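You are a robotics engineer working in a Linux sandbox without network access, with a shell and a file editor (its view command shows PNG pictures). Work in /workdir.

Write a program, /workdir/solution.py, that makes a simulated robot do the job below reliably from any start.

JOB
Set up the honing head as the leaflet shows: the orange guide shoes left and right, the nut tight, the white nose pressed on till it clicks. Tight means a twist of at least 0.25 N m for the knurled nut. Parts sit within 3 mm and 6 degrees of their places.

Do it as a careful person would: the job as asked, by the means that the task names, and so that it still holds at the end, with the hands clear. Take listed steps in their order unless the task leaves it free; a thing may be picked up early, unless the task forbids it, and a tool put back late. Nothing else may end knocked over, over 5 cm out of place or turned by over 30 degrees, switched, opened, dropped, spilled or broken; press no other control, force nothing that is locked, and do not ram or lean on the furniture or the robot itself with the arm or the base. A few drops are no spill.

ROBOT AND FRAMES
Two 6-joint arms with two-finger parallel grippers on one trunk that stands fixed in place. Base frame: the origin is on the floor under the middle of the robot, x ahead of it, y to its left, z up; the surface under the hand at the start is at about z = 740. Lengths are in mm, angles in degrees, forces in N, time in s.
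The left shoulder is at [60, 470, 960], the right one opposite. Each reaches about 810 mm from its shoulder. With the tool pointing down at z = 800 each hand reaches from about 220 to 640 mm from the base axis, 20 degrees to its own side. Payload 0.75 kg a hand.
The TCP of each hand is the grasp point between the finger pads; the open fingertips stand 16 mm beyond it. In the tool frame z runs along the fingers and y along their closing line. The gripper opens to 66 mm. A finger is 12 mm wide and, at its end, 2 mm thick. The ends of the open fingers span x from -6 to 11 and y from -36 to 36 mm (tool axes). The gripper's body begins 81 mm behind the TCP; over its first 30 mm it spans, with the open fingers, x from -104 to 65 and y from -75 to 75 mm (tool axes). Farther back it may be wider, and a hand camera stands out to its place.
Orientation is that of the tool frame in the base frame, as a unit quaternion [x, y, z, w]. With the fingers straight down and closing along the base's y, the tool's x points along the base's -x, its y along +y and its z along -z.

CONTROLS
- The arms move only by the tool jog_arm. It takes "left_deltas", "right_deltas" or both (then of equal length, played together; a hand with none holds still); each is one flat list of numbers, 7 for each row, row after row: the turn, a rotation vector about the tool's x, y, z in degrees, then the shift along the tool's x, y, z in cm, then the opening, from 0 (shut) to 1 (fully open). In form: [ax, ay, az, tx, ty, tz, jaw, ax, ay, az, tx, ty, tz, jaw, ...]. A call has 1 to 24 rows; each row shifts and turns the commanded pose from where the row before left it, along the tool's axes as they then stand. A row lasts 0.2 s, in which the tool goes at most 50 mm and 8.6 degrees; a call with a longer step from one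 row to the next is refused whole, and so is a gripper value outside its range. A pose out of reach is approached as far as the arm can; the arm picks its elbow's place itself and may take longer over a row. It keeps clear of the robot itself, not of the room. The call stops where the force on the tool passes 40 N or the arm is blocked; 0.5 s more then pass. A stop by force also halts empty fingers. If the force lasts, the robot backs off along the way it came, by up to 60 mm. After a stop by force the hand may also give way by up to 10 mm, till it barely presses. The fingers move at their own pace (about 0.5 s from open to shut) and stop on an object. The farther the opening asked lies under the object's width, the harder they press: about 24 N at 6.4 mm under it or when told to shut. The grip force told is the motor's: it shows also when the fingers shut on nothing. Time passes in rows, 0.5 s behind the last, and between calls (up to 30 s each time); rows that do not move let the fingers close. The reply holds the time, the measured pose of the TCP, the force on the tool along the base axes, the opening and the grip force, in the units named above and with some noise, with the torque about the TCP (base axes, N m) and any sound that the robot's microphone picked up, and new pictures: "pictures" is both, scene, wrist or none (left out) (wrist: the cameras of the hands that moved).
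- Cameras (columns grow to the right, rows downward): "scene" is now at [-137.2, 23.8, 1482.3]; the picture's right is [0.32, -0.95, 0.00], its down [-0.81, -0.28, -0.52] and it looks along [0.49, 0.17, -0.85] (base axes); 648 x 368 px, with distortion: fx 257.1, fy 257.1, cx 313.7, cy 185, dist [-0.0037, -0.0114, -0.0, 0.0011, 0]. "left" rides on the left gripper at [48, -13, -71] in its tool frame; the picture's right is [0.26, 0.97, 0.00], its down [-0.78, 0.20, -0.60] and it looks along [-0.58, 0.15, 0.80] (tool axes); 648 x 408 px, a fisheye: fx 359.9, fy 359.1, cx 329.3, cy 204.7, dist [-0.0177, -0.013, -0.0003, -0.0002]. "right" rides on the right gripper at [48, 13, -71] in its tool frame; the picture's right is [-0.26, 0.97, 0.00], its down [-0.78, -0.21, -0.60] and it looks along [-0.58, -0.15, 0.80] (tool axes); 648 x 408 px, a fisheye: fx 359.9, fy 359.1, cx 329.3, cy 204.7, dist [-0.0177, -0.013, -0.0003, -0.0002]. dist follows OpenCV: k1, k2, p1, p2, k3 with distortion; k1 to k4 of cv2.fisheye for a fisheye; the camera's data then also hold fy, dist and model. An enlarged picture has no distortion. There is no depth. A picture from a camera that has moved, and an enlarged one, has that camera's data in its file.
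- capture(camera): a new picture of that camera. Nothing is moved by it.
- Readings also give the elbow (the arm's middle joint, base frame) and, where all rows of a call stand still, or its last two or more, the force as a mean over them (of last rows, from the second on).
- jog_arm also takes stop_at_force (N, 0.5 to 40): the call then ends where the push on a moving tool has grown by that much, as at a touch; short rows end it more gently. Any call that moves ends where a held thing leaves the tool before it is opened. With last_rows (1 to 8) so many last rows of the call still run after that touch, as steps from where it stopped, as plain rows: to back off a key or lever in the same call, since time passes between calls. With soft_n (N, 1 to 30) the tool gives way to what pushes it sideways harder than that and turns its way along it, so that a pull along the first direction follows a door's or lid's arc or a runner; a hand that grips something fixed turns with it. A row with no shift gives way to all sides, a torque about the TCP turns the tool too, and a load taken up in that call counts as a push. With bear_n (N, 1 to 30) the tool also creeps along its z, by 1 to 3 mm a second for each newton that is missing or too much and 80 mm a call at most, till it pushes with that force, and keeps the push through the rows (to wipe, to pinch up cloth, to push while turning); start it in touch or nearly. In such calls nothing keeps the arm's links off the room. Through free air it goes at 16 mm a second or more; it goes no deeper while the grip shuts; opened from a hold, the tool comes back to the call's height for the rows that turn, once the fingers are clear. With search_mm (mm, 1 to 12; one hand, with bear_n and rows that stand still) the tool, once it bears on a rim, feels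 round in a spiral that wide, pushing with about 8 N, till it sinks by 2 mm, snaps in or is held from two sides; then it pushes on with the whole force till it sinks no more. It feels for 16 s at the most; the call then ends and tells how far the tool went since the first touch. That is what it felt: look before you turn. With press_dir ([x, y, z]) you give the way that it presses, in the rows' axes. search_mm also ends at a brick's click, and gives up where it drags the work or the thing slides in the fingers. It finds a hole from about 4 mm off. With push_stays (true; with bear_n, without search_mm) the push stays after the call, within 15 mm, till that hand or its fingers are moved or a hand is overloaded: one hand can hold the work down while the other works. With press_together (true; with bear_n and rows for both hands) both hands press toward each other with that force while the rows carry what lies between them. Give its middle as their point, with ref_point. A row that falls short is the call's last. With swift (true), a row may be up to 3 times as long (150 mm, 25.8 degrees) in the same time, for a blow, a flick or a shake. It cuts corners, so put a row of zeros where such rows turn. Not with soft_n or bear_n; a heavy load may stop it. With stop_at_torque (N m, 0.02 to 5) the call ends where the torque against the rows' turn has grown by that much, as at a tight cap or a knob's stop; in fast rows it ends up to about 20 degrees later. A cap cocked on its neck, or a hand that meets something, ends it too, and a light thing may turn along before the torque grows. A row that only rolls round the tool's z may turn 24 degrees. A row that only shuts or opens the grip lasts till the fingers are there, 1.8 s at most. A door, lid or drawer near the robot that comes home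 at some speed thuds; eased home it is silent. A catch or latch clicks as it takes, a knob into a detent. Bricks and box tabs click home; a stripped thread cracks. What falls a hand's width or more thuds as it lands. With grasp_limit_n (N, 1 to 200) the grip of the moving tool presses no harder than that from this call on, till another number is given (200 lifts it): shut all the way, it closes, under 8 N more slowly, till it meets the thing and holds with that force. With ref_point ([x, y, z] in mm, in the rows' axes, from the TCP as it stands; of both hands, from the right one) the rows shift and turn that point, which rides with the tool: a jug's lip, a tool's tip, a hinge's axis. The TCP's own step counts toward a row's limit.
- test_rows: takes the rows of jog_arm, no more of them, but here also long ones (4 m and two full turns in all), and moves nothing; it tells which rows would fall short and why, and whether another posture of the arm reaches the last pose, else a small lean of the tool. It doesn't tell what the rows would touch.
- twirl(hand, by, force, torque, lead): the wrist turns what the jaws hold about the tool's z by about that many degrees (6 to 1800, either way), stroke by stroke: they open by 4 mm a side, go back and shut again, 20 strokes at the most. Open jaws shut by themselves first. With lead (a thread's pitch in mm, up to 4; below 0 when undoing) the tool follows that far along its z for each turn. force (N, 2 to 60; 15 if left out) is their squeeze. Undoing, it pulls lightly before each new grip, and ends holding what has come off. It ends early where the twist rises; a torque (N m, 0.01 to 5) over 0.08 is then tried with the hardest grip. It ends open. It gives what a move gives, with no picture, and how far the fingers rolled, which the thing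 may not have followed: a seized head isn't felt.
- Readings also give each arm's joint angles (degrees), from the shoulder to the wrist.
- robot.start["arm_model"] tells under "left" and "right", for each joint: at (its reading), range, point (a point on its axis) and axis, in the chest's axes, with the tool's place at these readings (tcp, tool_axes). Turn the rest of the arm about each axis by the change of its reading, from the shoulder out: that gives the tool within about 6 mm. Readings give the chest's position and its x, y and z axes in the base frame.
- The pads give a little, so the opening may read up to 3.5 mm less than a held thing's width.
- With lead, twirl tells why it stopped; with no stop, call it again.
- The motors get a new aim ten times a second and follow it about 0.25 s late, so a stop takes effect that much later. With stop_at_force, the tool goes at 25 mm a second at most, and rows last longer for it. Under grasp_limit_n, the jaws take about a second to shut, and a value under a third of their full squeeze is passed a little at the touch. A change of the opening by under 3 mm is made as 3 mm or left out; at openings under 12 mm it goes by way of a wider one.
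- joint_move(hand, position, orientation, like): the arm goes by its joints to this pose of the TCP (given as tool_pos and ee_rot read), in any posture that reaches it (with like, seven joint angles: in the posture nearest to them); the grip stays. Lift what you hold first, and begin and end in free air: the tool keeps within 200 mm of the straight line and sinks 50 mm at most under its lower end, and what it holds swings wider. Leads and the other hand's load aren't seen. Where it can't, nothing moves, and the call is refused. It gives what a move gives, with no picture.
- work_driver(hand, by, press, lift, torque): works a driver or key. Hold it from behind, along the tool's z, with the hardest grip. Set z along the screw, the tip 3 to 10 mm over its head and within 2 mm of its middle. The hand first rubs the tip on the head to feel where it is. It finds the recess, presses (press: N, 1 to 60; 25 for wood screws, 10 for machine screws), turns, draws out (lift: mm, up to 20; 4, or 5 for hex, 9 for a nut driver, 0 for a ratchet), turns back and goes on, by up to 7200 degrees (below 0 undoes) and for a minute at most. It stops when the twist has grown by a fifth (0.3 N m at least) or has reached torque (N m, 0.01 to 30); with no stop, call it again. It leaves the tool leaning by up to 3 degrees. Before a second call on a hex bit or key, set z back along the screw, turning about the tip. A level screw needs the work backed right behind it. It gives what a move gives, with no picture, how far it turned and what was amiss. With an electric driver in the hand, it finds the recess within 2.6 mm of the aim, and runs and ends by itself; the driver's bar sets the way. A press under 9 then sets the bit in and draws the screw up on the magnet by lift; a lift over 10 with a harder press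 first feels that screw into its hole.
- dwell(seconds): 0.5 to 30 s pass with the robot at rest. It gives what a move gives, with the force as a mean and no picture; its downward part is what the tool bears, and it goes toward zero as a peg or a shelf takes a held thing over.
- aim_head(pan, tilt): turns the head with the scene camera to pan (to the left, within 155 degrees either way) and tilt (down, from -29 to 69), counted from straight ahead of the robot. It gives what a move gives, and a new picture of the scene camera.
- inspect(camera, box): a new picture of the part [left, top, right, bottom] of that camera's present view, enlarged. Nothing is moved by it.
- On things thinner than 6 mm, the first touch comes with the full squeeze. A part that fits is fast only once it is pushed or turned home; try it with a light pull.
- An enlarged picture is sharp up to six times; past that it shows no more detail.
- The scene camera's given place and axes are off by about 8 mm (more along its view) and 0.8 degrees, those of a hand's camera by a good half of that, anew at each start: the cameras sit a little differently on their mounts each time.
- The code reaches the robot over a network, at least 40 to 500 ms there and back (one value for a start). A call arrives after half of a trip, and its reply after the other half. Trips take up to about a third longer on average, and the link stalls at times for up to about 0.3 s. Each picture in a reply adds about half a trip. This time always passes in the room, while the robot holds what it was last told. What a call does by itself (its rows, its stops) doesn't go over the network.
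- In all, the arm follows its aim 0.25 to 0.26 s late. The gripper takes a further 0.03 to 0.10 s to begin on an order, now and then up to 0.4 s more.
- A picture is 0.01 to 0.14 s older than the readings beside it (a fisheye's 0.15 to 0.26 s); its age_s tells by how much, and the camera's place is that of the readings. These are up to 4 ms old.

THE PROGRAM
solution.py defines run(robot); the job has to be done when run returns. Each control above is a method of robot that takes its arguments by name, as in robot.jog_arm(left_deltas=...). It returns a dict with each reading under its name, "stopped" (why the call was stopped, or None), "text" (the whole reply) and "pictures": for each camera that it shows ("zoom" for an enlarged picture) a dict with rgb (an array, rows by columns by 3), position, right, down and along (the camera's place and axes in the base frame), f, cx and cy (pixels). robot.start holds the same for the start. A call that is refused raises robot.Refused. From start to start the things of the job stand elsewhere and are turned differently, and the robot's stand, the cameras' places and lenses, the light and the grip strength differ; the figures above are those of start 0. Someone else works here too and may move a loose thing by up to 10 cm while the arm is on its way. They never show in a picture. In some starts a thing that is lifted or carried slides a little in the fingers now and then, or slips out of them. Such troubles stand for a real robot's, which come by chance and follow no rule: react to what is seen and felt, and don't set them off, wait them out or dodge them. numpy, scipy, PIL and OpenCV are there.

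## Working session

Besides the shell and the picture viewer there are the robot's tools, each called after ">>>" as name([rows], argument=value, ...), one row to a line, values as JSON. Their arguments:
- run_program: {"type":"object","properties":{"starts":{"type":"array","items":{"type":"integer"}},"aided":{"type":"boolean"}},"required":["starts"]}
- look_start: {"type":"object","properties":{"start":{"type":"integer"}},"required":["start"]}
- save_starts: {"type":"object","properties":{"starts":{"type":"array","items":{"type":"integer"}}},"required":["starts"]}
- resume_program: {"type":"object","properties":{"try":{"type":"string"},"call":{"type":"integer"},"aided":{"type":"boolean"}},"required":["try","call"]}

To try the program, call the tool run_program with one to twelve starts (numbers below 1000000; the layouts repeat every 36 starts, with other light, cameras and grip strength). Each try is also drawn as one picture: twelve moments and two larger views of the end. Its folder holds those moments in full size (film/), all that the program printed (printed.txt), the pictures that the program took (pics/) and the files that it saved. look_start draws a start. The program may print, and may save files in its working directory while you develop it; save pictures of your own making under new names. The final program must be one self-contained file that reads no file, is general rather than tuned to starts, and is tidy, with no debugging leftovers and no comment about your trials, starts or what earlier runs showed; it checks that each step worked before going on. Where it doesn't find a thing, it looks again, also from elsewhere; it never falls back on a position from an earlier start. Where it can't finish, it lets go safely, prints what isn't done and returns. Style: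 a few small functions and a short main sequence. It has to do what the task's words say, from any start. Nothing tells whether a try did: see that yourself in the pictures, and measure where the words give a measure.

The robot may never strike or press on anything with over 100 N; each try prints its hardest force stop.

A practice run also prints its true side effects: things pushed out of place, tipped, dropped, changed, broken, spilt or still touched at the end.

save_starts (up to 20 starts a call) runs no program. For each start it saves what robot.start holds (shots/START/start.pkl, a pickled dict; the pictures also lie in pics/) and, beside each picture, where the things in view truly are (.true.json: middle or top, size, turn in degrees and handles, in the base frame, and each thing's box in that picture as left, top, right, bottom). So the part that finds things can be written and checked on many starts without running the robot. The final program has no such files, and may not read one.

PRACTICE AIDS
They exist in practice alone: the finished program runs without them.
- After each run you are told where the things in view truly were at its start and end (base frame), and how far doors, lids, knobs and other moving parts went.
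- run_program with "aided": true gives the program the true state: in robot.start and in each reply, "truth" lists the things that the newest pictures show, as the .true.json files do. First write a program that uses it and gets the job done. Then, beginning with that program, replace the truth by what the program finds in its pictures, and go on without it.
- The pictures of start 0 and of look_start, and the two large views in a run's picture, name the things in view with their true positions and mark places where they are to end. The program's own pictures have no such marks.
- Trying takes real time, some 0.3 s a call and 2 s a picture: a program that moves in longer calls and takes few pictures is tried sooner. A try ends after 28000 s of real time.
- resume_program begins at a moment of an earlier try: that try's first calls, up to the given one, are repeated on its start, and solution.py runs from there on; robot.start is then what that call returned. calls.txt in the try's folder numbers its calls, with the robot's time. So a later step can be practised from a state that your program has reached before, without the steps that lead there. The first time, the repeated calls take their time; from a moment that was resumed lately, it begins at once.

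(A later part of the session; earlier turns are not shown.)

```bash
cd /workdir && cat shapes.py arm.py
```

```text
TABLE, PLATFORM_TOP, PLATFORM_FRONT = 740.0, 890.0, 150.0
FLANGE_TOP, SLOT_FOOT, BODY_TOP, NECK_TOP = 41.5, 51.7, 111.5, 133.9
SPRING_TOP, RING_TOP, THREAD_TOP, NOSE_FOOT, STEM_TOP = 97.2, 121.4, 127.4, 145.2, 158.7
STONE_RADIUS, PITCH = 23.6, 1.5


def stand_shape():
    """The bolted plate with the slotted body; the origin lies on the table, on the body's axis."""
    s = Shape(1.5)
    s.box(-44.1, 44.1, -60.1, 60.1, 0, 9.6)
    for x in (-34, 34):
        for y in (-49.1, 49.1):
            corners = polar(5.66, np.arange(0, 360, 60)) + [x, y]
            s.block(np.c_[corners, [9.6] * 6], np.c_[corners, [14.15] * 6])
    s.round(21.55, 9.6, 21.55, 34, rims=(0,))
    s.round(30.8, 34, 30.8, 40.1)
    s.round(24.55, 40.1, 24.55, BODY_TOP, rims=(0,))
    s.round(11.7, BODY_TOP, 11.7, NECK_TOP - 1, rims=(1,))
    s.arc(8.35, NECK_TOP - 0.8)
    half = np.array([(24.3, 3.45, 52), (24.3, 3.45, BODY_TOP), (18.6, 3.45, BODY_TOP),
                     (18.6, 5.42, BODY_TOP), (13.55, 5.42, BODY_TOP)])
    for angle in range(30, 360, 60):
        s.arc(24.55, BODY_TOP, angle + 8.1, angle + 51.9)
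        s.line(*apply(spin(angle), np.r_[half, half[::-1] * [1, -1, 1]]))
    return s


def stone_shape():
    """A stone or shoe, standing on its origin, with its T-head toward +x."""
    s = Shape()
    s.soft_box(-9.1, -1.74, -5.88, 5.88, 0, 59.4, 0.88)
    s.box(-2.25, 5.95, -2.85, 2.85, 0.3, 59.1)
    s.soft_box(5.45, 9.6, -4.86, 4.86, 0.05, 59.35, 0.8)
    return s


def rack_shape():
    s = Shape(1.5)
    s.box(-17.9, 17.9, -130, 130, 0, 20)
    for y in POCKETS:
        s.line(*[(a * 10.4, y + b * 6.9, 20) for a, b in ((1, 1), (1, -1), (-1, -1), (-1, 1), (1, 1))])
    return s


def ring_shape(outer, inner, height, edge, chamfer):
    s = Shape()
    s.ring((outer, edge), (outer, height - edge), (outer - edge, height), (inner + chamfer, height),
           (inner, height - chamfer), (inner, chamfer), (inner + chamfer, 0), (outer - edge, 0))
    return s


def holder_shape():
    s = Shape()
    s.box(-20.2, 20.2, -45.6, 45.6, 0, 30)
    for y in HOLES:
        s.line(*np.c_[polar(8.7, np.arange(0, 361, 10)) + [0, y], [30] * 37])
    return s


def spring_shape():
    s = Shape()
    turns = np.linspace(-4.225, 4.225, 250)
    heights = np.interp(turns, [-3.775, 3.775], [0.9, 44.6])
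    s.wires.append((np.c_[polar(6.41, 360 * turns), heights], 0.95, 0))
    return s


def cone_shape():
    s = Shape()
    s.round(4.96, 0, 7.94, 11.84, rims=(0,))
    for lower, upper in (((7.94, 11.84), (7.94, 45.63)), ((7.94, 45.63), (7.44, 46.13)),
                         ((4.95, 46.13), (4.95, 60.5)), ((4.95, 60.5), (3.96, 61.5))):
        s.round(*lower, *upper, rims=(1,))
    return s


def nose_shape():
    s = Shape()
    s.round(13, 0, 13, 17.5)
    s.round(13, 17.5, 7, 25.55, rims=(1,))
    return s


@lru_cache
def fingers_shape(width):
    """Both fingers; the origin lies midway between their tips."""
    s = Shape()
    for side in (-1, 1):
        tip, root = ([(x, side * (width / 2 + y), z) for x, y in ((x0, y0), (x1, y0), (x1, y1), (x0, y1))]
                     for x0, x1, y0, y1, z in ((-5, 5, 0, 1.65, 0), (-26.2, 17.1, 6, 27.6, -60)))
        s.block(tip, root, edges=False)
        s.line(root[0], *tip[:3], root[2])
    return s


def palm_shape():
    """The gripper's body and its camera, in the same frame as the fingers."""
    s = Shape(8)
    s.box(-109, 60, -75, 75, -127, -97)
    s.box(30, 62, -35, 35, -97, -77)
    s.box(-50, 50, -50, 50, -260, -127)
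    return s


POCKETS, HOLES = np.arange(112.5, -113, -45), (-22.4, 22.4)
STAND, STONE, RACK, HOLDER = stand_shape(), stone_shape(), rack_shape(), holder_shape()
BLACK, RED = ring_shape(29.65, 25.13, 10, 0.5, 1.2), ring_shape(28.73, 12.14, 9.94, 0.48, 1.49)
NUT = ring_shape(19.72, 12.06, 12.92, 0.28, 1.18)
SPRING, CONE, NOSE, PALM = spring_shape(), cone_shape(), nose_shape(), palm_shape()


PLAY = np.radians([0.28, 0.85, 0.5, 0.1, 0.13, 0.32])
JITTER = np.radians([0.08, 0.13, 0.22, 0.25, 0.25, 0.25])
MOUNT = shift(2, 0, 16.3)
TOUCH = 5.5
BEARING = -40
SCATTER = np.r_[np.zeros((1, 3)), np.random.default_rng(0).normal(size=(1500, 3))]


class Trouble(Exception):
    """A step didn't work."""


class Stopped(Trouble):
    """The robot ended a move early."""


def rows_between(A, B, stride):
    way = gap(A, B)
    n = int(max(size(way[:3]) / stride, np.degrees(size(way[3:])) / 8)) + 1
    return [moved(A, way * (i + 1) / n) for i in range(n)]


class Arm:
    """One arm. Poses are true poses of the hand: the point midway between the fingertips."""

    JOINTS = [0, 1, 3, 4, 5, 6]

    def __init__(self, robot, side):
        self.robot, self.side = robot, side
        model, chest = robot.start["arm_model"][side], np.array(robot.start["chest position"])
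        self.rest = np.array(model["at"])[self.JOINTS]
        self.limits = np.array(model["range"])[self.JOINTS]
        self.points = np.array(model["point"])[self.JOINTS] + chest
        self.axes = np.array(model["axis"])[self.JOINTS]
        self.tool = pose(ortho(np.array(model["tool_axes"]).T), model["tcp"] + chest)
        self.shoulder = self.points[1]
        self.heard = []
        self.note(robot.start)
        self.lens = robot.start["pictures"][side]
        self.wrist = inv(camera_pose(self.lens)) @ self.read
        self.eye = inv(self.wrist @ MOUNT)
        self.command, self.slack, self.jaw = self.read, np.zeros(6), 66.0
        self.bias = np.zeros(12)
        self.doubt = np.diag(np.r_[np.radians([1, 1, 1, 2, 2.5, 4]), 10, 10, 6, np.radians([1, 1, 1])] ** 2)
        self.last_sight, self.held = self.read, None

    def note(self, reply):
        self.reply = reply
        self.read = pose(Rotation.from_quat(reply[self.side + "_ee_rot"]).as_matrix(),
                         reply[self.side + "_tool_pos"])
        self.joints = np.array(reply[self.side + "_joint angles"])[self.JOINTS]
        self.width = reply[self.side + "_grip_width"]
        self.heard += [line for line in reply["text"].splitlines() if line.startswith("heard")]
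        self.push = (reply.get(self.side + "_mean force") or reply[self.side + "_wrist_force"])[2]
        self.roll_torque = -self.read[:3, 2] @ reply[self.side + "_moment"]

    def forward(self, joints):
        """The hand's pose by the arm's model, and how it changes with each joint."""
        T, axes, points = np.eye(4), [], []
        for axis, point, angle in zip(self.axes, self.points, np.radians(joints - self.rest)):
            axes.append(T[:3, :3] @ axis)
            points.append(apply(T, point))
            T = T @ twist(np.r_[0, 0, 0, axis * angle], point)
        T = T @ self.tool @ MOUNT
        return T, np.c_[np.cross(axes, T[:3, 3] - points), axes].T

    def solve(self, goal, joints):
        """Joint angles for a hand pose, and by how many degrees they keep off limits and singularities."""
        scale = np.array([1, 1, 1, 200, 200, 200])
        for _ in range(30):
            T, J = self.forward(joints)
            miss, J = gap(T, goal) * scale, J * scale[:, None]
            if size(miss) < 0.1:
                room = np.minimum(joints - self.limits[:, 0], self.limits[:, 1] - joints).min()
                return joints, min(room, joints[2] - 21, joints[4] - 8)
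            step = np.degrees(np.linalg.solve(J.T @ J + 4 * np.eye(6), J.T @ miss))
            joints = np.clip(joints + step * min(1, 20 / np.abs(step).max()), *self.limits.T)
        return joints, -size(miss) - 20

    def posture(self, goal):
        """Like solve, but whatever the arm's present posture."""
        goal = shift(*-self.bias[6:9]) @ goal
        way = goal[:3, 3] - 216 * goal[:3, 2] - self.shoulder
        if size(way) > 612:
            return self.joints, 612 - size(way) - 20
        waist = self.rest[0] + self.axes[0, 2] * (heading(way) - heading(self.points[4] - self.shoulder))
        roll = (heading(goal[:, 1]) - 90 - heading(way) + 180) % 360 - 180
        return self.solve(goal, np.array([waist, 35, 75, 0, 60, -roll * self.axes[0, 2]]))

    def room(self, *goals):
        """By how many degrees the joints keep off limits and singularities at all these poses."""
        return min(self.posture(goal)[1] for goal in goals)

    def detour(self, A, B):
        """Poses to pass on a wide turn from A to B, so that each joint goes the way that it can."""
        a, b = self.posture(A)[0], self.posture(B)[0]
        if np.abs(a - b).max() < 100 and size(gap(A, B)[3:]) < 1.8:
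            return []
        poses = [(self.forward(a + t * (b - a))[0], A[2, 3] + t * (B[2, 3] - A[2, 3])) for t in (0.25, 0.5, 0.75)]
        return [self.within_reach(shift(z=z - T[2, 3]) @ T) for T, z in poses]

    def within_reach(self, goal):
        """The goal, drawn toward the shoulder as far as the arm needs."""
        inward = np.r_[polar(5, heading(self.shoulder - goal[:3, 3]))[0], 0]
        while size(goal[:3, 3] - 216 * goal[:3, 2] - self.bias[6:9] - self.shoulder) > 592 and size((goal[:3, 3] - self.shoulder)[:2]) > 300:
            goal = shift(*inward) @ goal
        return goal

    def slopes(self, joints):
        return np.c_[self.forward(joints)[1], np.eye(6)]

    @property
    def hand(self):
        return moved(self.read @ MOUNT, self.slopes(self.joints) @ self.bias)

    def reading_for(self, goal):
        """What the motors read when the hand truly is at goal."""
        joints = self.solve(goal, self.joints)[0]
        return moved(goal, -self.slopes(joints) @ self.bias) @ inv(MOUNT)

    def jog(self, path, hold=2, **options):
        """Send the commanded tool through the given poses, a row each, and keep track of the joints' play."""
        joints, hand, poses = self.joints, self.read @ MOUNT, [self.command] + path
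        steps = np.array([gap(A, B) for A, B in zip(poses, path)] + [np.zeros(6)] * hold)
        rows = [[*np.degrees(step[3:] @ T[:3, :3]), *step[:3] @ T[:3, :3] / 10, self.jaw / 66]
                for step, T in zip(steps, poses + poses[-1:] * hold)]
        for first in range(0, len(rows), 24):
            deltas = np.round(rows[first:first + 24], 5).ravel().tolist()
            try:
                self.note(self.robot.jog_arm(**{self.side + "_deltas": deltas}, **options))
            except self.robot.Refused as refusal:
                raise Trouble(f"a move of the {self.side} hand was refused: {refusal}") from refusal
            if self.reply["stopped"]:
                self.command, self.slack = self.read, np.zeros(6)
                raise Stopped(self.reply["stopped"])
        J = self.forward(self.joints)[1]
        turns = [np.linalg.solve(J, gap(A @ MOUNT, B @ MOUNT)) for A, B in zip(poses, path)]
        if np.abs(steps[:, 3:]).max() < 1e-6 and np.abs(steps).sum() < 40:
            turned = np.radians(self.joints - joints)
            turned += np.linalg.pinv(J[:3]) @ (gap(hand, self.read @ MOUNT)[:3] - J[:3] @ turned)
            lag = self.slack + sum(turns) - turned
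            sure = (turned * np.sign(lag) > JITTER) | (np.abs(lag) > PLAY)
            self.slack = lag - 0.7 * sure * (lag - np.sign(lag) * PLAY)
            self.command = poses[-1]
        else:
            for turn in turns:
                self.slack = np.clip(self.slack + turn, -PLAY, PLAY)
            self.command = self.ideal()
        return self.reply

    def ideal(self):
        return moved(self.read @ MOUNT, self.forward(self.joints)[1] @ self.slack) @ inv(MOUNT)

    def line(self, target, stride):
        path, joints = rows_between(self.command, target, stride), self.joints
        for T in path:
            joints, room = self.solve(T @ MOUNT, joints)
            if room < -6:
                raise Trouble(f"the {self.side} hand can't reach {T[:3, 3].round()}")
        return path

    def move(self, goal, stride=35, hold=2):
        """Go straight to a pose through free air, to within a few millimetres."""
        self.command, goal = self.ideal(), self.reading_for(goal) @ MOUNT
        J = self.forward(self.solve(goal, self.joints)[0])[1]
        turns = np.linalg.solve(J, gap(self.read @ MOUNT, goal))
        slack = np.clip(self.slack + 8 * turns, -PLAY, PLAY)
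        return self.jog(self.line(moved(goal, J @ slack) @ inv(MOUNT), stride), hold)

    def sweep(self, goals, **options):
        """Go through poses that lie a row apart."""
        self.command, path = self.ideal(), []
        joints, slack, last = self.joints, self.slack, self.read @ MOUNT
        for goal in goals:
            goal = self.reading_for(goal) @ MOUNT
            joints = self.solve(goal, joints)[0]
            J = self.forward(joints)[1]
            slack = np.clip(slack + 2 * np.linalg.solve(J, gap(last, goal)), -PLAY, PLAY)
            path.append(moved(goal, J @ slack) @ inv(MOUNT))
            last = goal
        steps = zip([self.command] + path, path)
        return self.jog([T for A, B in steps for T in rows_between(A, B, 35)], **options)

    def creep(self, way, point=(0, 0, 0)):
        """Shift a point that rides with the hand by a short way, allowing for the joints' play."""
        J = self.forward(self.joints)[1]
        effect = J[:3] + np.cross(J[3:].T, self.hand[:3, :3] @ point).T
        drive, step = np.linalg.inv(J)[:, :3], np.array(way, float)
        for radius in (10, 4, 1.5, 0.5, 0.15):
            steps = step + radius * SCATTER
            lag, cost = self.slack + steps @ drive.T, 0.001 * (steps ** 2).sum(1)
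            cost += 0.15 * (np.degrees(steps @ drive[2]) ** 2)
            for doubt, weight in ((-0.4, 0.3), (-0.1, 1), (0.2, 0.1)):
                far = PLAY * (1 + doubt)
                turns = lag - np.clip(lag, -np.where(self.slack > 0, far, PLAY), np.where(self.slack > 0, PLAY, far))
                cost += weight * ((turns @ effect.T - way) ** 2 @ [1, 1, 0.3])
            step = steps[np.argmin(cost)]
        self.jog([shift(*step * part) @ self.command for part in (0.5, 1)])

    def miss(self, goal, point):
        return apply(goal, point) - apply(self.hand, point)

    def settle(self, goal, across=1.0, height=1.5, point=(0, 0, 0)):
        """Bring a point that rides with the hand to where goal has it, through free air."""
        for _ in range(8):
            miss = self.miss(goal, point)
            if size(miss[:2]) < across and abs(miss[2]) < height:
                return True
            if self.push > TOUCH:
                break
            self.creep(miss, point)
        return False

    def lower(self, goal, stride, point=(0, 0, 0), force=TOUCH):
        """Sink to the goal's height, keeping over it; False if something holds the hand up before."""
        for _ in range(int(12 - 1.5 * self.miss(goal, point)[2] / stride)):
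            miss = self.miss(goal, point)
            if miss[2] > -0.8:
                return True
            if self.push > force:
                break
            self.creep([*np.clip(miss[:2], -2, 2), np.clip(miss[2], -stride, -1.5)], point)
        return False

    def rise(self, goal, stride):
        """Rise to the goal's height, keeping under it."""
        for _ in range(12):
            miss = self.miss(goal, (0, 0, 0))
            if miss[2] > 1.5:
                self.creep([*np.clip(miss[:2], -2, 2), min(miss[2], stride)])

    def unload(self):
        """Take back the push that the hand has built up."""
        for _ in range(4):
            if self.push > TOUCH - 1:
                self.jog(rows_between(self.command, shift(z=1.6 * (self.push - 1)) @ self.command, 30))

    def grip(self, width, force=200):
        self.jaw = width
        self.jog([], 1, grasp_limit_n=force)

    def picture(self, points, margin):
        """An enlarged picture of some points and of what lies within margin (mm) of them."""
        v = apply(inv(self.hand @ self.eye), points)
        off = np.arctan2(np.hypot(v[:, :1], v[:, 1:2]), v[:, 2:])
        pixels = [self.lens["cx"], self.lens["cy"]] + self.lens["f"] * off * unit(v[:, :2])
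        border = self.lens["f"] * margin / np.linalg.norm(v, axis=1, keepdims=True)
        frame = np.array([648, 408])
        low = np.clip((pixels - border).min(0), 0, frame - 60)
        high = np.clip((pixels + border).max(0), low + 60, frame)
        box = [int(x) for x in (*low, *high)]
        picture = Picture(self.robot.inspect(camera=self.side, box=box)["pictures"]["zoom"])
        self.read = picture.T @ self.wrist
        picture.T = self.hand @ self.eye
        picture.cover = [(fingers_shape(self.width), self.hand)]
        return picture

    def calibrate(self):
        """Find where the camera sits, from how it sees the fingertips."""
        for width, turn in ((30, 0), (40, 30), (22, -60), (34, 15)):
            self.grip(width)
            self.move(self.hand @ spin(turn))
            picture = self.picture(apply(self.hand, [[0, 0, -10]]), 36)
            (fingers, hand), picture.cover = picture.cover[0], []
            guesses = [shift(*depth * picture.T[:3, 2]) @ hand for depth in (-8, 0, 8)]
            seen, score = best(locate([picture], fingers, T, T[:3, 3], belief(6, 0.5), 18) for T in guesses)
            if score > 0.7:
                self.eye = inv(seen) @ picture.T
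                return
        raise Trouble(f"the {self.side} camera doesn't make out its fingers")

    def sight(self, picture, shape, place, others=()):
        """Learn from a fixed thing in a new picture where the hand truly is; corrects the picture too."""
        way = gap(self.last_sight, self.read)
        far = min(1, size(way[:3]) / 250 + size(way[3:]) / 2 + 0.04)
        doubt = self.doubt + np.diag(np.r_[np.zeros(6), [5 * far] * 3, [np.radians(0.7 * far)] * 3] ** 2)
        H, hand = self.slopes(self.joints), self.hand
        spread = H @ doubt @ H.T
        radius, angle = (2.5 * np.sqrt(np.diag(spread)[k:k + 3].max()) for k in (0, 3))
        turns = (0, -4, 4, -8, 8) if angle > 0.08 else (0,)
        for depths in ((0,), (-radius / 2, 0, radius / 2)):
            seen, score = locate([picture], shape, place, hand[:3, 3], np.linalg.inv(spread),
                                 np.clip(radius, 2 + 3 * len(depths), 40), others, turns, depths)
            if score > 0.62:
                break
        else:
            return False
        gain = doubt @ H.T @ np.linalg.inv(spread)
        self.bias = self.bias + gain @ gap(hand, place @ inv(seen) @ hand)
        self.doubt = doubt - gain @ (spread - np.linalg.inv(belief(0.3, 0.2))) @ gain.T
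        self.last_sight = self.read
        change = place @ inv(seen)
        picture.T = change @ picture.T
        picture.cover[0] = (picture.cover[0][0], change @ hand)
        return True
```

```bash
cd /workdir && cat part.py
```

```text
class Part:
    """A loose part. It is held at the height hold, enters at the height entry, and belongs at seat on the stand."""

    def __init__(self, name, shape, seat, entry, hold, width, skin=None, colour=None):
        self.name, self.shape, self.seat, self.entry = name, shape, seat, entry
        self.hold, self.width, self.skin, self.colour = hold, width, skin, colour
        self.round = shape is not STONE
        self.tip = [0, 0, 0] if self.round else [4.5, 0, 0]
        self.pose = self.home = None
        self.seated = False

    @property
    def middle(self):
        return apply(self.pose, self.shape.middle)

    def ends(self, T):
        return apply(T, [[0, 0, 0], [0, 0, self.shape.height]])

    def twins(self, T):
        """The poses that look the same as T, the more upright first."""
        flipped = T @ shift(z=self.shape.height) @ np.diag([1, -1, -1, 1])
        return [T] if self.shape in (CONE, NOSE) else sorted([T, flipped], key=lean)

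    def grip(self, turn, tilt, hold=None):
        """The hand's pose in the part's frame."""
        hold = self.hold if hold is None else hold
        place = [0, 0, hold] if self.round or turn % 180 else [-5.5, 0, hold - 1]
        return aim(turn, tilt, place) @ shift(z=np.interp(abs(tilt), [40, 60], [0, 3.5]))

    def grips(self, T, tilts):
        """The grips that come from above and keep off the table when the part lies at T."""
        turns = heading(T[2]) + np.arange(0, 360, 15) if self.round else range(0, 360, 90)
        middle = self.shape.middle[2]
        grips = [self.grip(turn, tilt) for turn in turns for tilt in tilts if abs(tilt) <= 55 or not self.round]
        grips += [self.grip(turn, tilt, middle) for turn in turns for tilt in tilts if abs(tilt) >= 45]
        if 90 in tilts and not self.round:
            grips += [shift(z=middle) @ spin(turn) @ pitch(90) @ spin(roll) @ shift(z=3)
                      for turn in range(0, 360, 15) for roll in (90, -90)]
        for grip in grips:
            hand = T @ grip
            sunk = self.shape.lowest(T) + 1 - fingers_shape(self.opening(grip)).lowest(hand)
            if lean(hand) > 127 and abs(hand[2, 1]) < 0.5 and sunk < 3.5:
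                yield inv(T) @ shift(z=max(sunk, 0)) @ hand

    def across(self, grip):
        """The part's width between the fingers."""
        if self.round:
            return 15.9 if self.shape is CONE and grip[2, 3] < 42 else self.width
        return (18.8, self.width, 59.4)[np.argmax(np.abs(grip[:3, 1]))]

    def opening(self, grip, gap=8):
        return min(66, self.across(grip) + 2 * gap)

    def belief(self, T, millimetres, tilt, yaw):
        return belief(millimetres, [tilt, tilt, yaw if self.shape in (STONE, SPRING) else 0.3], T[:3, :3])

    def has_colour(self, picture, T):
        change = np.log(picture.colour(apply(T, self.skin)) / self.colour)
        return np.ptp(change) < 0.35 and abs(change.mean()) < 0.45

    def attitudes(self):
        """All the ways that the part may lie, about its middle."""
        step = 480 / self.shape.span
        rolls = range(0, 360, {STONE: 45, SPRING: 120}.get(self.shape, 360))
        for slope in np.linspace(0, 180, 2 * int(60 / step) + 3):
            if slope < 91 or self.shape in (CONE, NOSE):
                for yaw in np.linspace(0, 360, int(360 * np.sin(np.radians(slope)) / step) + 1, endpoint=False):
                    yield from (spin(yaw) @ pitch(slope) @ spin(roll) @ shift(*-self.shape.middle) for roll in rolls)

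    def resting(self, attitude, place):
        """The pose in this attitude with the middle over a place and the lowest point on it."""
        T = shift(*place - apply(attitude, self.shape.middle)) @ attitude
        return shift(z=place[2] - self.shape.lowest(T)) @ T


def make_parts():
    """The parts, in the order of the leaflet."""
    face = np.array([(x, y, z) for x, y in ((-9.2, 0), (-5.4, 6), (-5.4, -6)) for z in range(8, 55, 5)])
    stones = [Part("guide shoe" if abs(angle) == 90 else "stone", STONE,
                   spin(angle + 180) @ shift(-STONE_RADIUS, 0, SLOT_FOOT), BODY_TOP, 49, 11.6, face)
              for angle in (90, -90, 30, -30, 150, -150)]
    return [Part("black ring", BLACK, shift(z=FLANGE_TOP), BODY_TOP, 4.5, 59.5, circle(27.5, 10), (0.45, 0.45, 0.46)),
            *stones,
            Part("spring", SPRING, shift(z=SLOT_FOOT), NECK_TOP, 38, 15),
            Part("feed cone", CONE, shift(z=SPRING_TOP), NECK_TOP, 52, 10),
            Part("red ring", RED, shift(z=BODY_TOP), NECK_TOP, 4.5, 58, circle(21, 10), (1.15, 0.35, 0.28)),
            Part("nut", NUT, shift(z=RING_TOP), NECK_TOP, 5, 39.5, circle(16, 13), (1.26, 1.02, 0.43)),
            Part("nose", NOSE, shift(z=NOSE_FOOT), STEM_TOP, 8, 26, circle(5, 25), (1.6, 1.55, 1.48))]


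def apart(a, A, b, B):
    """About how far two shapes at their poses are from each other."""
    rough = size(apply(A, a.middle) - apply(B, b.middle)) - 0.8 * (a.span + b.span)
    if rough > 30:
        return rough
    return min(a.distance(apply(inv(A) @ B, b.cloud)), b.distance(apply(inv(B) @ A, a.cloud)))


def search(picture, shape, yaws=(0,), accept=lambda T: True):
    """Where a shape stands on the table in front of the robot, or None."""
    found = []
    for yaw in yaws:
        guess = shift(460, 0, TABLE) @ spin(yaw)
        for T, _ in candidates(picture, shape, guess, np.eye(3, 2) * [0.55, 1], 440, count=20 // len(yaws)):
            if accept(T):
                found.append(refine([picture], shape, T, T, T[:3, 3], belief([10, 10, 3], [0.3, 0.3, 6]), (), (2, 1, 1)))
    T, score = best(found)
    return shift(*T[:2, 3], TABLE) @ spin(heading(T[:, 0])) if score > 0.7 else None


def changes(before, after):
    """The places on the table where two pictures from the head differ."""
    a, b = (cv2.GaussianBlur(picture.tone, (0, 0), 1.0) for picture in (before, after))
    change = np.abs(b - a * np.median(b / a, axis=(0, 1))).max(2)
    mask = cv2.morphologyEx((change > 10).astype(np.uint8), cv2.MORPH_CLOSE, np.ones((7, 7)))
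    _, _, stats, pixels = cv2.connectedComponentsWithStats(mask)
    eye, rays = after.T[:3, 3], [after.ray(pixel) for pixel in pixels[(stats[:, 4] > 40) & (stats[:, 4] < 6000)]]
    places = [np.r_[(eye + ray * (TABLE + 10 - eye[2]) / ray[2])[:2], TABLE] for ray in rays]
    return [place for place in places if 200 < place[0] < 780 and abs(place[1]) < 420]


def likeness(picture, part, T, score, others):
    """How sure it is that the part lies at T, given the score of its edges; zero where it can't lie so."""
    floor = part.shape.lowest(T) - TABLE
    gaps = [(apart(part.shape, T, shape, at), shape, at) for shape, at in others]
    if floor < -10 or floor > 10 and min(near for near, _, _ in gaps) > 5:
        return 0
    for near, shape, at in gaps:
        slotted = shape is (HOLDER if part.round else RACK) and lean(part.twins(T)[0]) < 30
        if near < -6 and not slotted or size(apply(at, shape.middle) - apply(T, part.shape.middle)) < 13:
            return 0
    shown = len(picture.visible(part.shape, T, others)[0])
    edges = part.shape.edges(apply(inv(T), picture.T[:3, 3]))[0]
    whole = np.sum(~part.shape.hides(apply(inv(T), picture.T[:3, 3]), edges, -0.12))
    return score * min(1, 1.6 * shown / whole) + 0.12 * face_shows(picture, part, T, others)


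def face_shows(picture, part, T, others):
    """1 where a stone's coloured face is seen as T has it, -1 where it is missing, 0 where that can't be told."""
    points = [] if part.round else part.skin[picture.shows(STONE, T, part.skin, others)]
    if len(points) < 3:
        return 0
    red, green, blue = np.log(picture.colour(apply(T, points)))
    return 1 if max(green - (red + blue) / 2, (red - blue) / 4) > 0.13 else -1


def spot(picture, part, place, others):
    """The part's pose, however it lies, near a place; and how sure that is."""
    shape = part.shape

    def fit(T, widths):
        return refine([picture], shape, T, T, apply(T, shape.middle), part.belief(T, 10, 10, 20), others, widths)

    def ranked(fits, count):
        return sorted(((T, likeness(picture, part, T, score, others)) for T, score in fits), key=lambda f: -f[1])[:count]
    starts = [start for attitude in part.attitudes()
              for start in candidates(picture, shape, part.resting(attitude, place + [0, 0, 4]), np.eye(3, 2), 56)]
    starts = sorted(starts, key=lambda start: -start[1])[:150]
    for turn, tilt in [(0, 0), *product(range(0, 360, 90), (8, 16))] if part.home is not None else ():
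        T = part.home @ spin(turn) @ pitch(tilt) @ spin(-turn)
        starts += candidates(picture, shape, T, np.eye(3, 2), 12, others, 1)
    rough = ranked((fit(T, (8, 4, 2)) for T, _ in starts), 24)
    rough += [(T @ spin(180), 0) for T, _ in rough[:4] if not part.round]
    return best(ranked((fit(T, (3, 2, 1.5, 1)) for T, _ in rough), 1))
```

```bash
cd /workdir && cat cell.py
```

```text
HEAD_VIEWS = ((0, 50), (0, 57), (14, 53), (-14, 53), (0, 44))


class Cell:
    """The robot, and what it knows about the things in front of it."""

    def __init__(self, robot):
        self.robot = robot
        self.left, self.right = self.arms = Arm(robot, "left"), Arm(robot, "right")
        self.stand = self.rack = self.holder = self.before = None
        self.parts = make_parts()

    def things(self, *but):
        fixed = [(STAND, self.stand), (RACK, self.rack), (HOLDER, self.holder)]
        loose = [(part.shape, part.pose) for part in self.parts if part not in but]
        return [(shape, T) for shape, T in fixed + loose if T is not None and shape not in but]

    def clearance(self, hand, opening, part):
        """How near the open gripper comes to anything but the part."""
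        near = [apart(a, hand, b, T) for a in (fingers_shape(round(opening)), PALM) for b, T in self.things(part)]
        x, _, z = apply(hand, PALM.cloud).T
        return min(*near, z.min() - TABLE - 6, np.maximum(x - PLATFORM_FRONT, z - PLATFORM_TOP).min() - 10)

    def ease(self, arm, part, T, grip):
        """How easily a hand gets at a part that lies at T; below zero it comes too near something."""
        hand = T @ grip
        way = [hand, hand @ shift(z=-90), shift(z=45) @ hand]
        room = arm.room(*way)
        if room < 0:
            return room - 100
        return min(room, *[1.5 * self.clearance(at, part.opening(grip), part) - 3 for at in way], 20)

    def travel(self, arm, goal, load=None):
        """Go up, across and down. A load is carried no higher than it needs to be."""
        def clear(hand):
            near = [apart(load.shape, hand @ arm.held, *thing) for thing in self.things(load)]
            return min(*near, self.clearance(hand, arm.width, load), load.shape.lowest(hand @ arm.held) - TABLE) > 10
        start, stride = arm.hand, 20 if load else 35
        for height in range(40, 251, 15) if load else [210]:
            A, B = (arm.within_reach(shift(z=max(lift, TABLE + height - T[2, 3])) @ T)
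                    for T, lift in ((start, 0), (goal, 15 if load else 0)))
            via = [A, *arm.detour(A, B), B]
            if load and all(clear(shift(z=-12) @ T) for leg in zip(via, via[1:]) for T in rows_between(*leg, 15)):
                break
        for T in via:
            if all(size(gap(T, end)[:3]) > 6 or size(gap(T, end)[3:]) > 0.1 for end in (start, goal)):
                arm.move(T, stride, hold=0)
        arm.move(goal, stride)

    def park(self, arm):
        side = np.sign(arm.shoulder[1])
        goal = aim(-10 * side, 0, [280, 440 * side, TABLE + 210])
        if size(arm.hand[:3, 3] - goal[:3, 3]) > 40:
            self.travel(arm, goal)

    def overview(self, pan, tilt):
        """The table as the head sees it, with the arms out of the way."""
        for arm in self.arms:
            self.park(arm)
        view = self.robot.aim_head(pan=pan, tilt=tilt)["pictures"]["scene"]
        half = view["f"] * np.array([0.46, 0.28])
        centre = np.array([view["cx"], view["cy"]])
        box = [int(x) for x in np.r_[centre - half, centre + half]]
        return Picture(self.robot.inspect(camera="scene", box=box)["pictures"]["zoom"])

    def scan(self, view=HEAD_VIEWS[0]):
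        """See where the rings, the nut and the nose stand on the table now; gives the picture."""
        picture = self.overview(*view)
        for part in self.parts:
            def accept(T):
                free = all(apart(part.shape, shift(z=3) @ T, *thing) > -3 for thing in self.things(part))
                return part.has_colour(picture, T) and free
            T = search(picture, part.shape, accept=accept) if part.colour and not part.seated else None
            if T is not None:
                part.pose = T
        return picture

    def viewpoints(self, place, part):
        """Two poses of a hand, far apart, from which its camera sees most of a place."""
        points, views = place + np.r_[circle(8, 6), circle(24, 6)], []
        for arm, azimuth, tilt in product(self.arms, range(-135, 136, 15), (0, 12, 24, 36)):
            T = aim(azimuth, tilt, place) @ shift(x=32, z=-125)
            if arm.room(T) > 5 and self.clearance(T, 66, part) > 20:
                eye = (T @ arm.eye)[:3, 3]
                hidden = [shape.hides(apply(inv(at), eye), apply(inv(at), points), 0) for shape, at in self.things(part)]
                views.append((np.any(hidden, axis=0).mean() + 0.003 * tilt + 0.0003 * abs(azimuth), azimuth, arm, T))
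        views.sort(key=lambda view: view[0])
        return [view[2:] for view in views[:1] + [view for view in views if abs(view[1] - views[0][1]) >= 60][:1]]

    def find(self, part):
        """Look for a part that has slipped or been moved, wherever the table has changed; False if it isn't found."""
        last = part.middle
        places = sorted(changes(self.before, self.scan()), key=lambda place: size(place - last))[:4]
        for place in (part.middle, last):
            if all(size((place - other)[:2]) > 25 for other in places):
                places.append(np.r_[place[:2], TABLE])
        if size((last - self.stand[:3, 3])[:2]) < 100:
            places.append(apply(self.stand, [0, 0, BODY_TOP]))
        finds = []
        views = [(k, place, *view) for place in places for k, view in enumerate(self.viewpoints(place, part))]
        for _, place, arm, goal in sorted(views, key=lambda view: view[0]):
            self.park(self.other(arm))
            arm.jaw = 66
            self.travel(arm, goal)
            self.orient(arm, place)
            finds.append(spot(arm.picture([place], 80), part, place, self.things(part)))
            if finds[-1][1] > (0.68 if part.round else 0.85):
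                break
        T, sureness = best(finds)
        if sureness > 0.5:
            part.pose = part.twins(T)[0]
        return sureness > 0.5

    def other(self, arm):
        return self.right if arm is self.left else self.left

    def orient(self, arm, place):
        """Learn where the hand truly is from the rack or the holder, if one is by the place that it looks at."""
        for shape, T in ((RACK, self.rack), (HOLDER, self.holder)):
            if shape.distance(apply(inv(T), [np.r_[place[:2], TABLE]])) < 25:
                return arm.sight(arm.picture([np.r_[place[:2], TABLE + 24]], 85), shape, T, self.things(shape))
        return False

    def view(self, arm, points):
        """A picture of the stand and of some points by it, which also tells where the hand truly is; or None."""
        picture, other = arm.picture([*points, apply(self.stand, [0, 0, 60])], 42), self.other(arm)
        picture.cover += [(fingers_shape(other.width), other.hand), (PALM, other.hand)]
        firm = [part for part in self.parts if part.seated and part.round and part.shape is not SPRING]
        head = Assembly([(STAND, np.eye(4))] + [(part.shape, part.seat) for part in firm])
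        return picture if arm.sight(picture, head, self.stand, self.things(STAND, *firm)) else None

    def look(self, arm, part, radius):
        """See where a part that isn't in the hand lies."""
        picture = arm.picture(part.ends(part.pose), part.width / 2 + radius + 10)
        information = part.belief(part.pose, radius / 2, *((1, 5) if lean(part.pose) < 4 else (5, 8)))
        T, score = locate([picture], part.shape, part.pose, part.middle, information, radius, self.things(part),
                          depths=(-radius / 2, 0, radius / 2))
        if score < 0.48 or face_shows(picture, part, T, self.things(part)) < 0:
            raise Trouble(f"the {part.name} isn't where it was")
        part.pose = T

    def fit_held(self, picture, arm, part):
        """The pose of the part in an arm's fingers, where it may have slid or swung; None if it doesn't show."""
        hand = arm.hand
        for swings, radius in (((0,), 5), ((-24, -12, 0, 12, 24), 14)):
            guesses = [hand @ pitch(swing) @ arm.held for swing in swings]
            T, score = best(locate([picture], part.shape, T, hand[:3, 3], part.belief(T, radius / 2, 3, 3), radius,
                                   self.things(part), depths=(-radius / 2, 0, radius / 2)) for T in guesses)
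            if score > (0.6 if part.round else 0.7):
                break
        return T if score > 0.5 else None

    def look_held(self, arm, part):
        """See how the part sits in the fingers; False if it doesn't show there."""
        T = self.fit_held(arm.picture(part.ends(arm.hand @ arm.held), part.width / 2 + 15), arm, part)
        if T is not None:
            arm.held, part.pose = inv(arm.hand) @ T, T
        return T is not None

    def watch(self, part):
        """Measure the part in the left hand against the stand, with both hands' cameras."""
        left, fits = self.left, []
        for arm in self.arms:
            part.pose = left.hand @ left.held
            picture = self.view(arm, part.ends(part.pose))
            T = self.fit_held(picture, left, part) if picture else None
            if T is not None:
                fits.append((picture, T))
                left.held = inv(left.hand) @ fuse(fits, part.tip)
        if not fits:
            raise Trouble(f"the {part.name} isn't seen over the stand")
        part.pose = left.hand @ left.held

    def beside(self, azimuth, distance, tilt, height):
        """A pose of a hand that faces the stand from some distance."""
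        return shift(*self.stand[:3, 3]) @ spin(azimuth) @ aim(0, tilt, [-distance, 0, height])

    def vantage(self, lefts):
        """Bring the right hand's camera to where it sees the stand and is clear of these poses of the left hand."""
        def merit(view):
            azimuth, distance = view
            T = self.beside(azimuth, distance, 25, 200)
            near = min(apart(a, T, b, hand) for a in (PALM, fingers_shape(66))
                       for b in (PALM, fingers_shape(40)) for hand in lefts)
            return min(near - 25, 2 * self.right.room(T) - 10, 0) - 0.05 * distance - 0.05 * abs(azimuth - 60), T
        self.right.jaw = 66
        goal, _ = best(merit(view)[::-1] for view in product((45, 60, 75, 90, 105), (125, 150, 175, 200)))
        self.travel(self.right, goal @ shift(z=-30))
        self.right.move(goal)

    def height_over_seat(self, part, arms):
        """How far over its seat the part is seen to stand on the stand; None if it isn't seen there."""
        seat = part.pose = self.stand @ part.seat
        pictures = [picture for picture in (self.view(arm, part.ends(seat)) for arm in arms) if picture]
        others = self.things(part)
        guesses = [shift(z=z) @ seat for z in np.arange(0, part.entry - part.seat[2, 3] + 2, 2)]
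        T, score = best(refine(pictures, part.shape, T, T, T[:3, 3], part.belief(T, 1, 2, 2), others, (3, 2, 1))
                        for T in guesses)
        if score < (0.45 if part.round else 0.58) or sum(face_shows(p, part, T, others) for p in pictures) < 0:
            return None
        part.pose = T
        return T[2, 3] - seat[2, 3]
```

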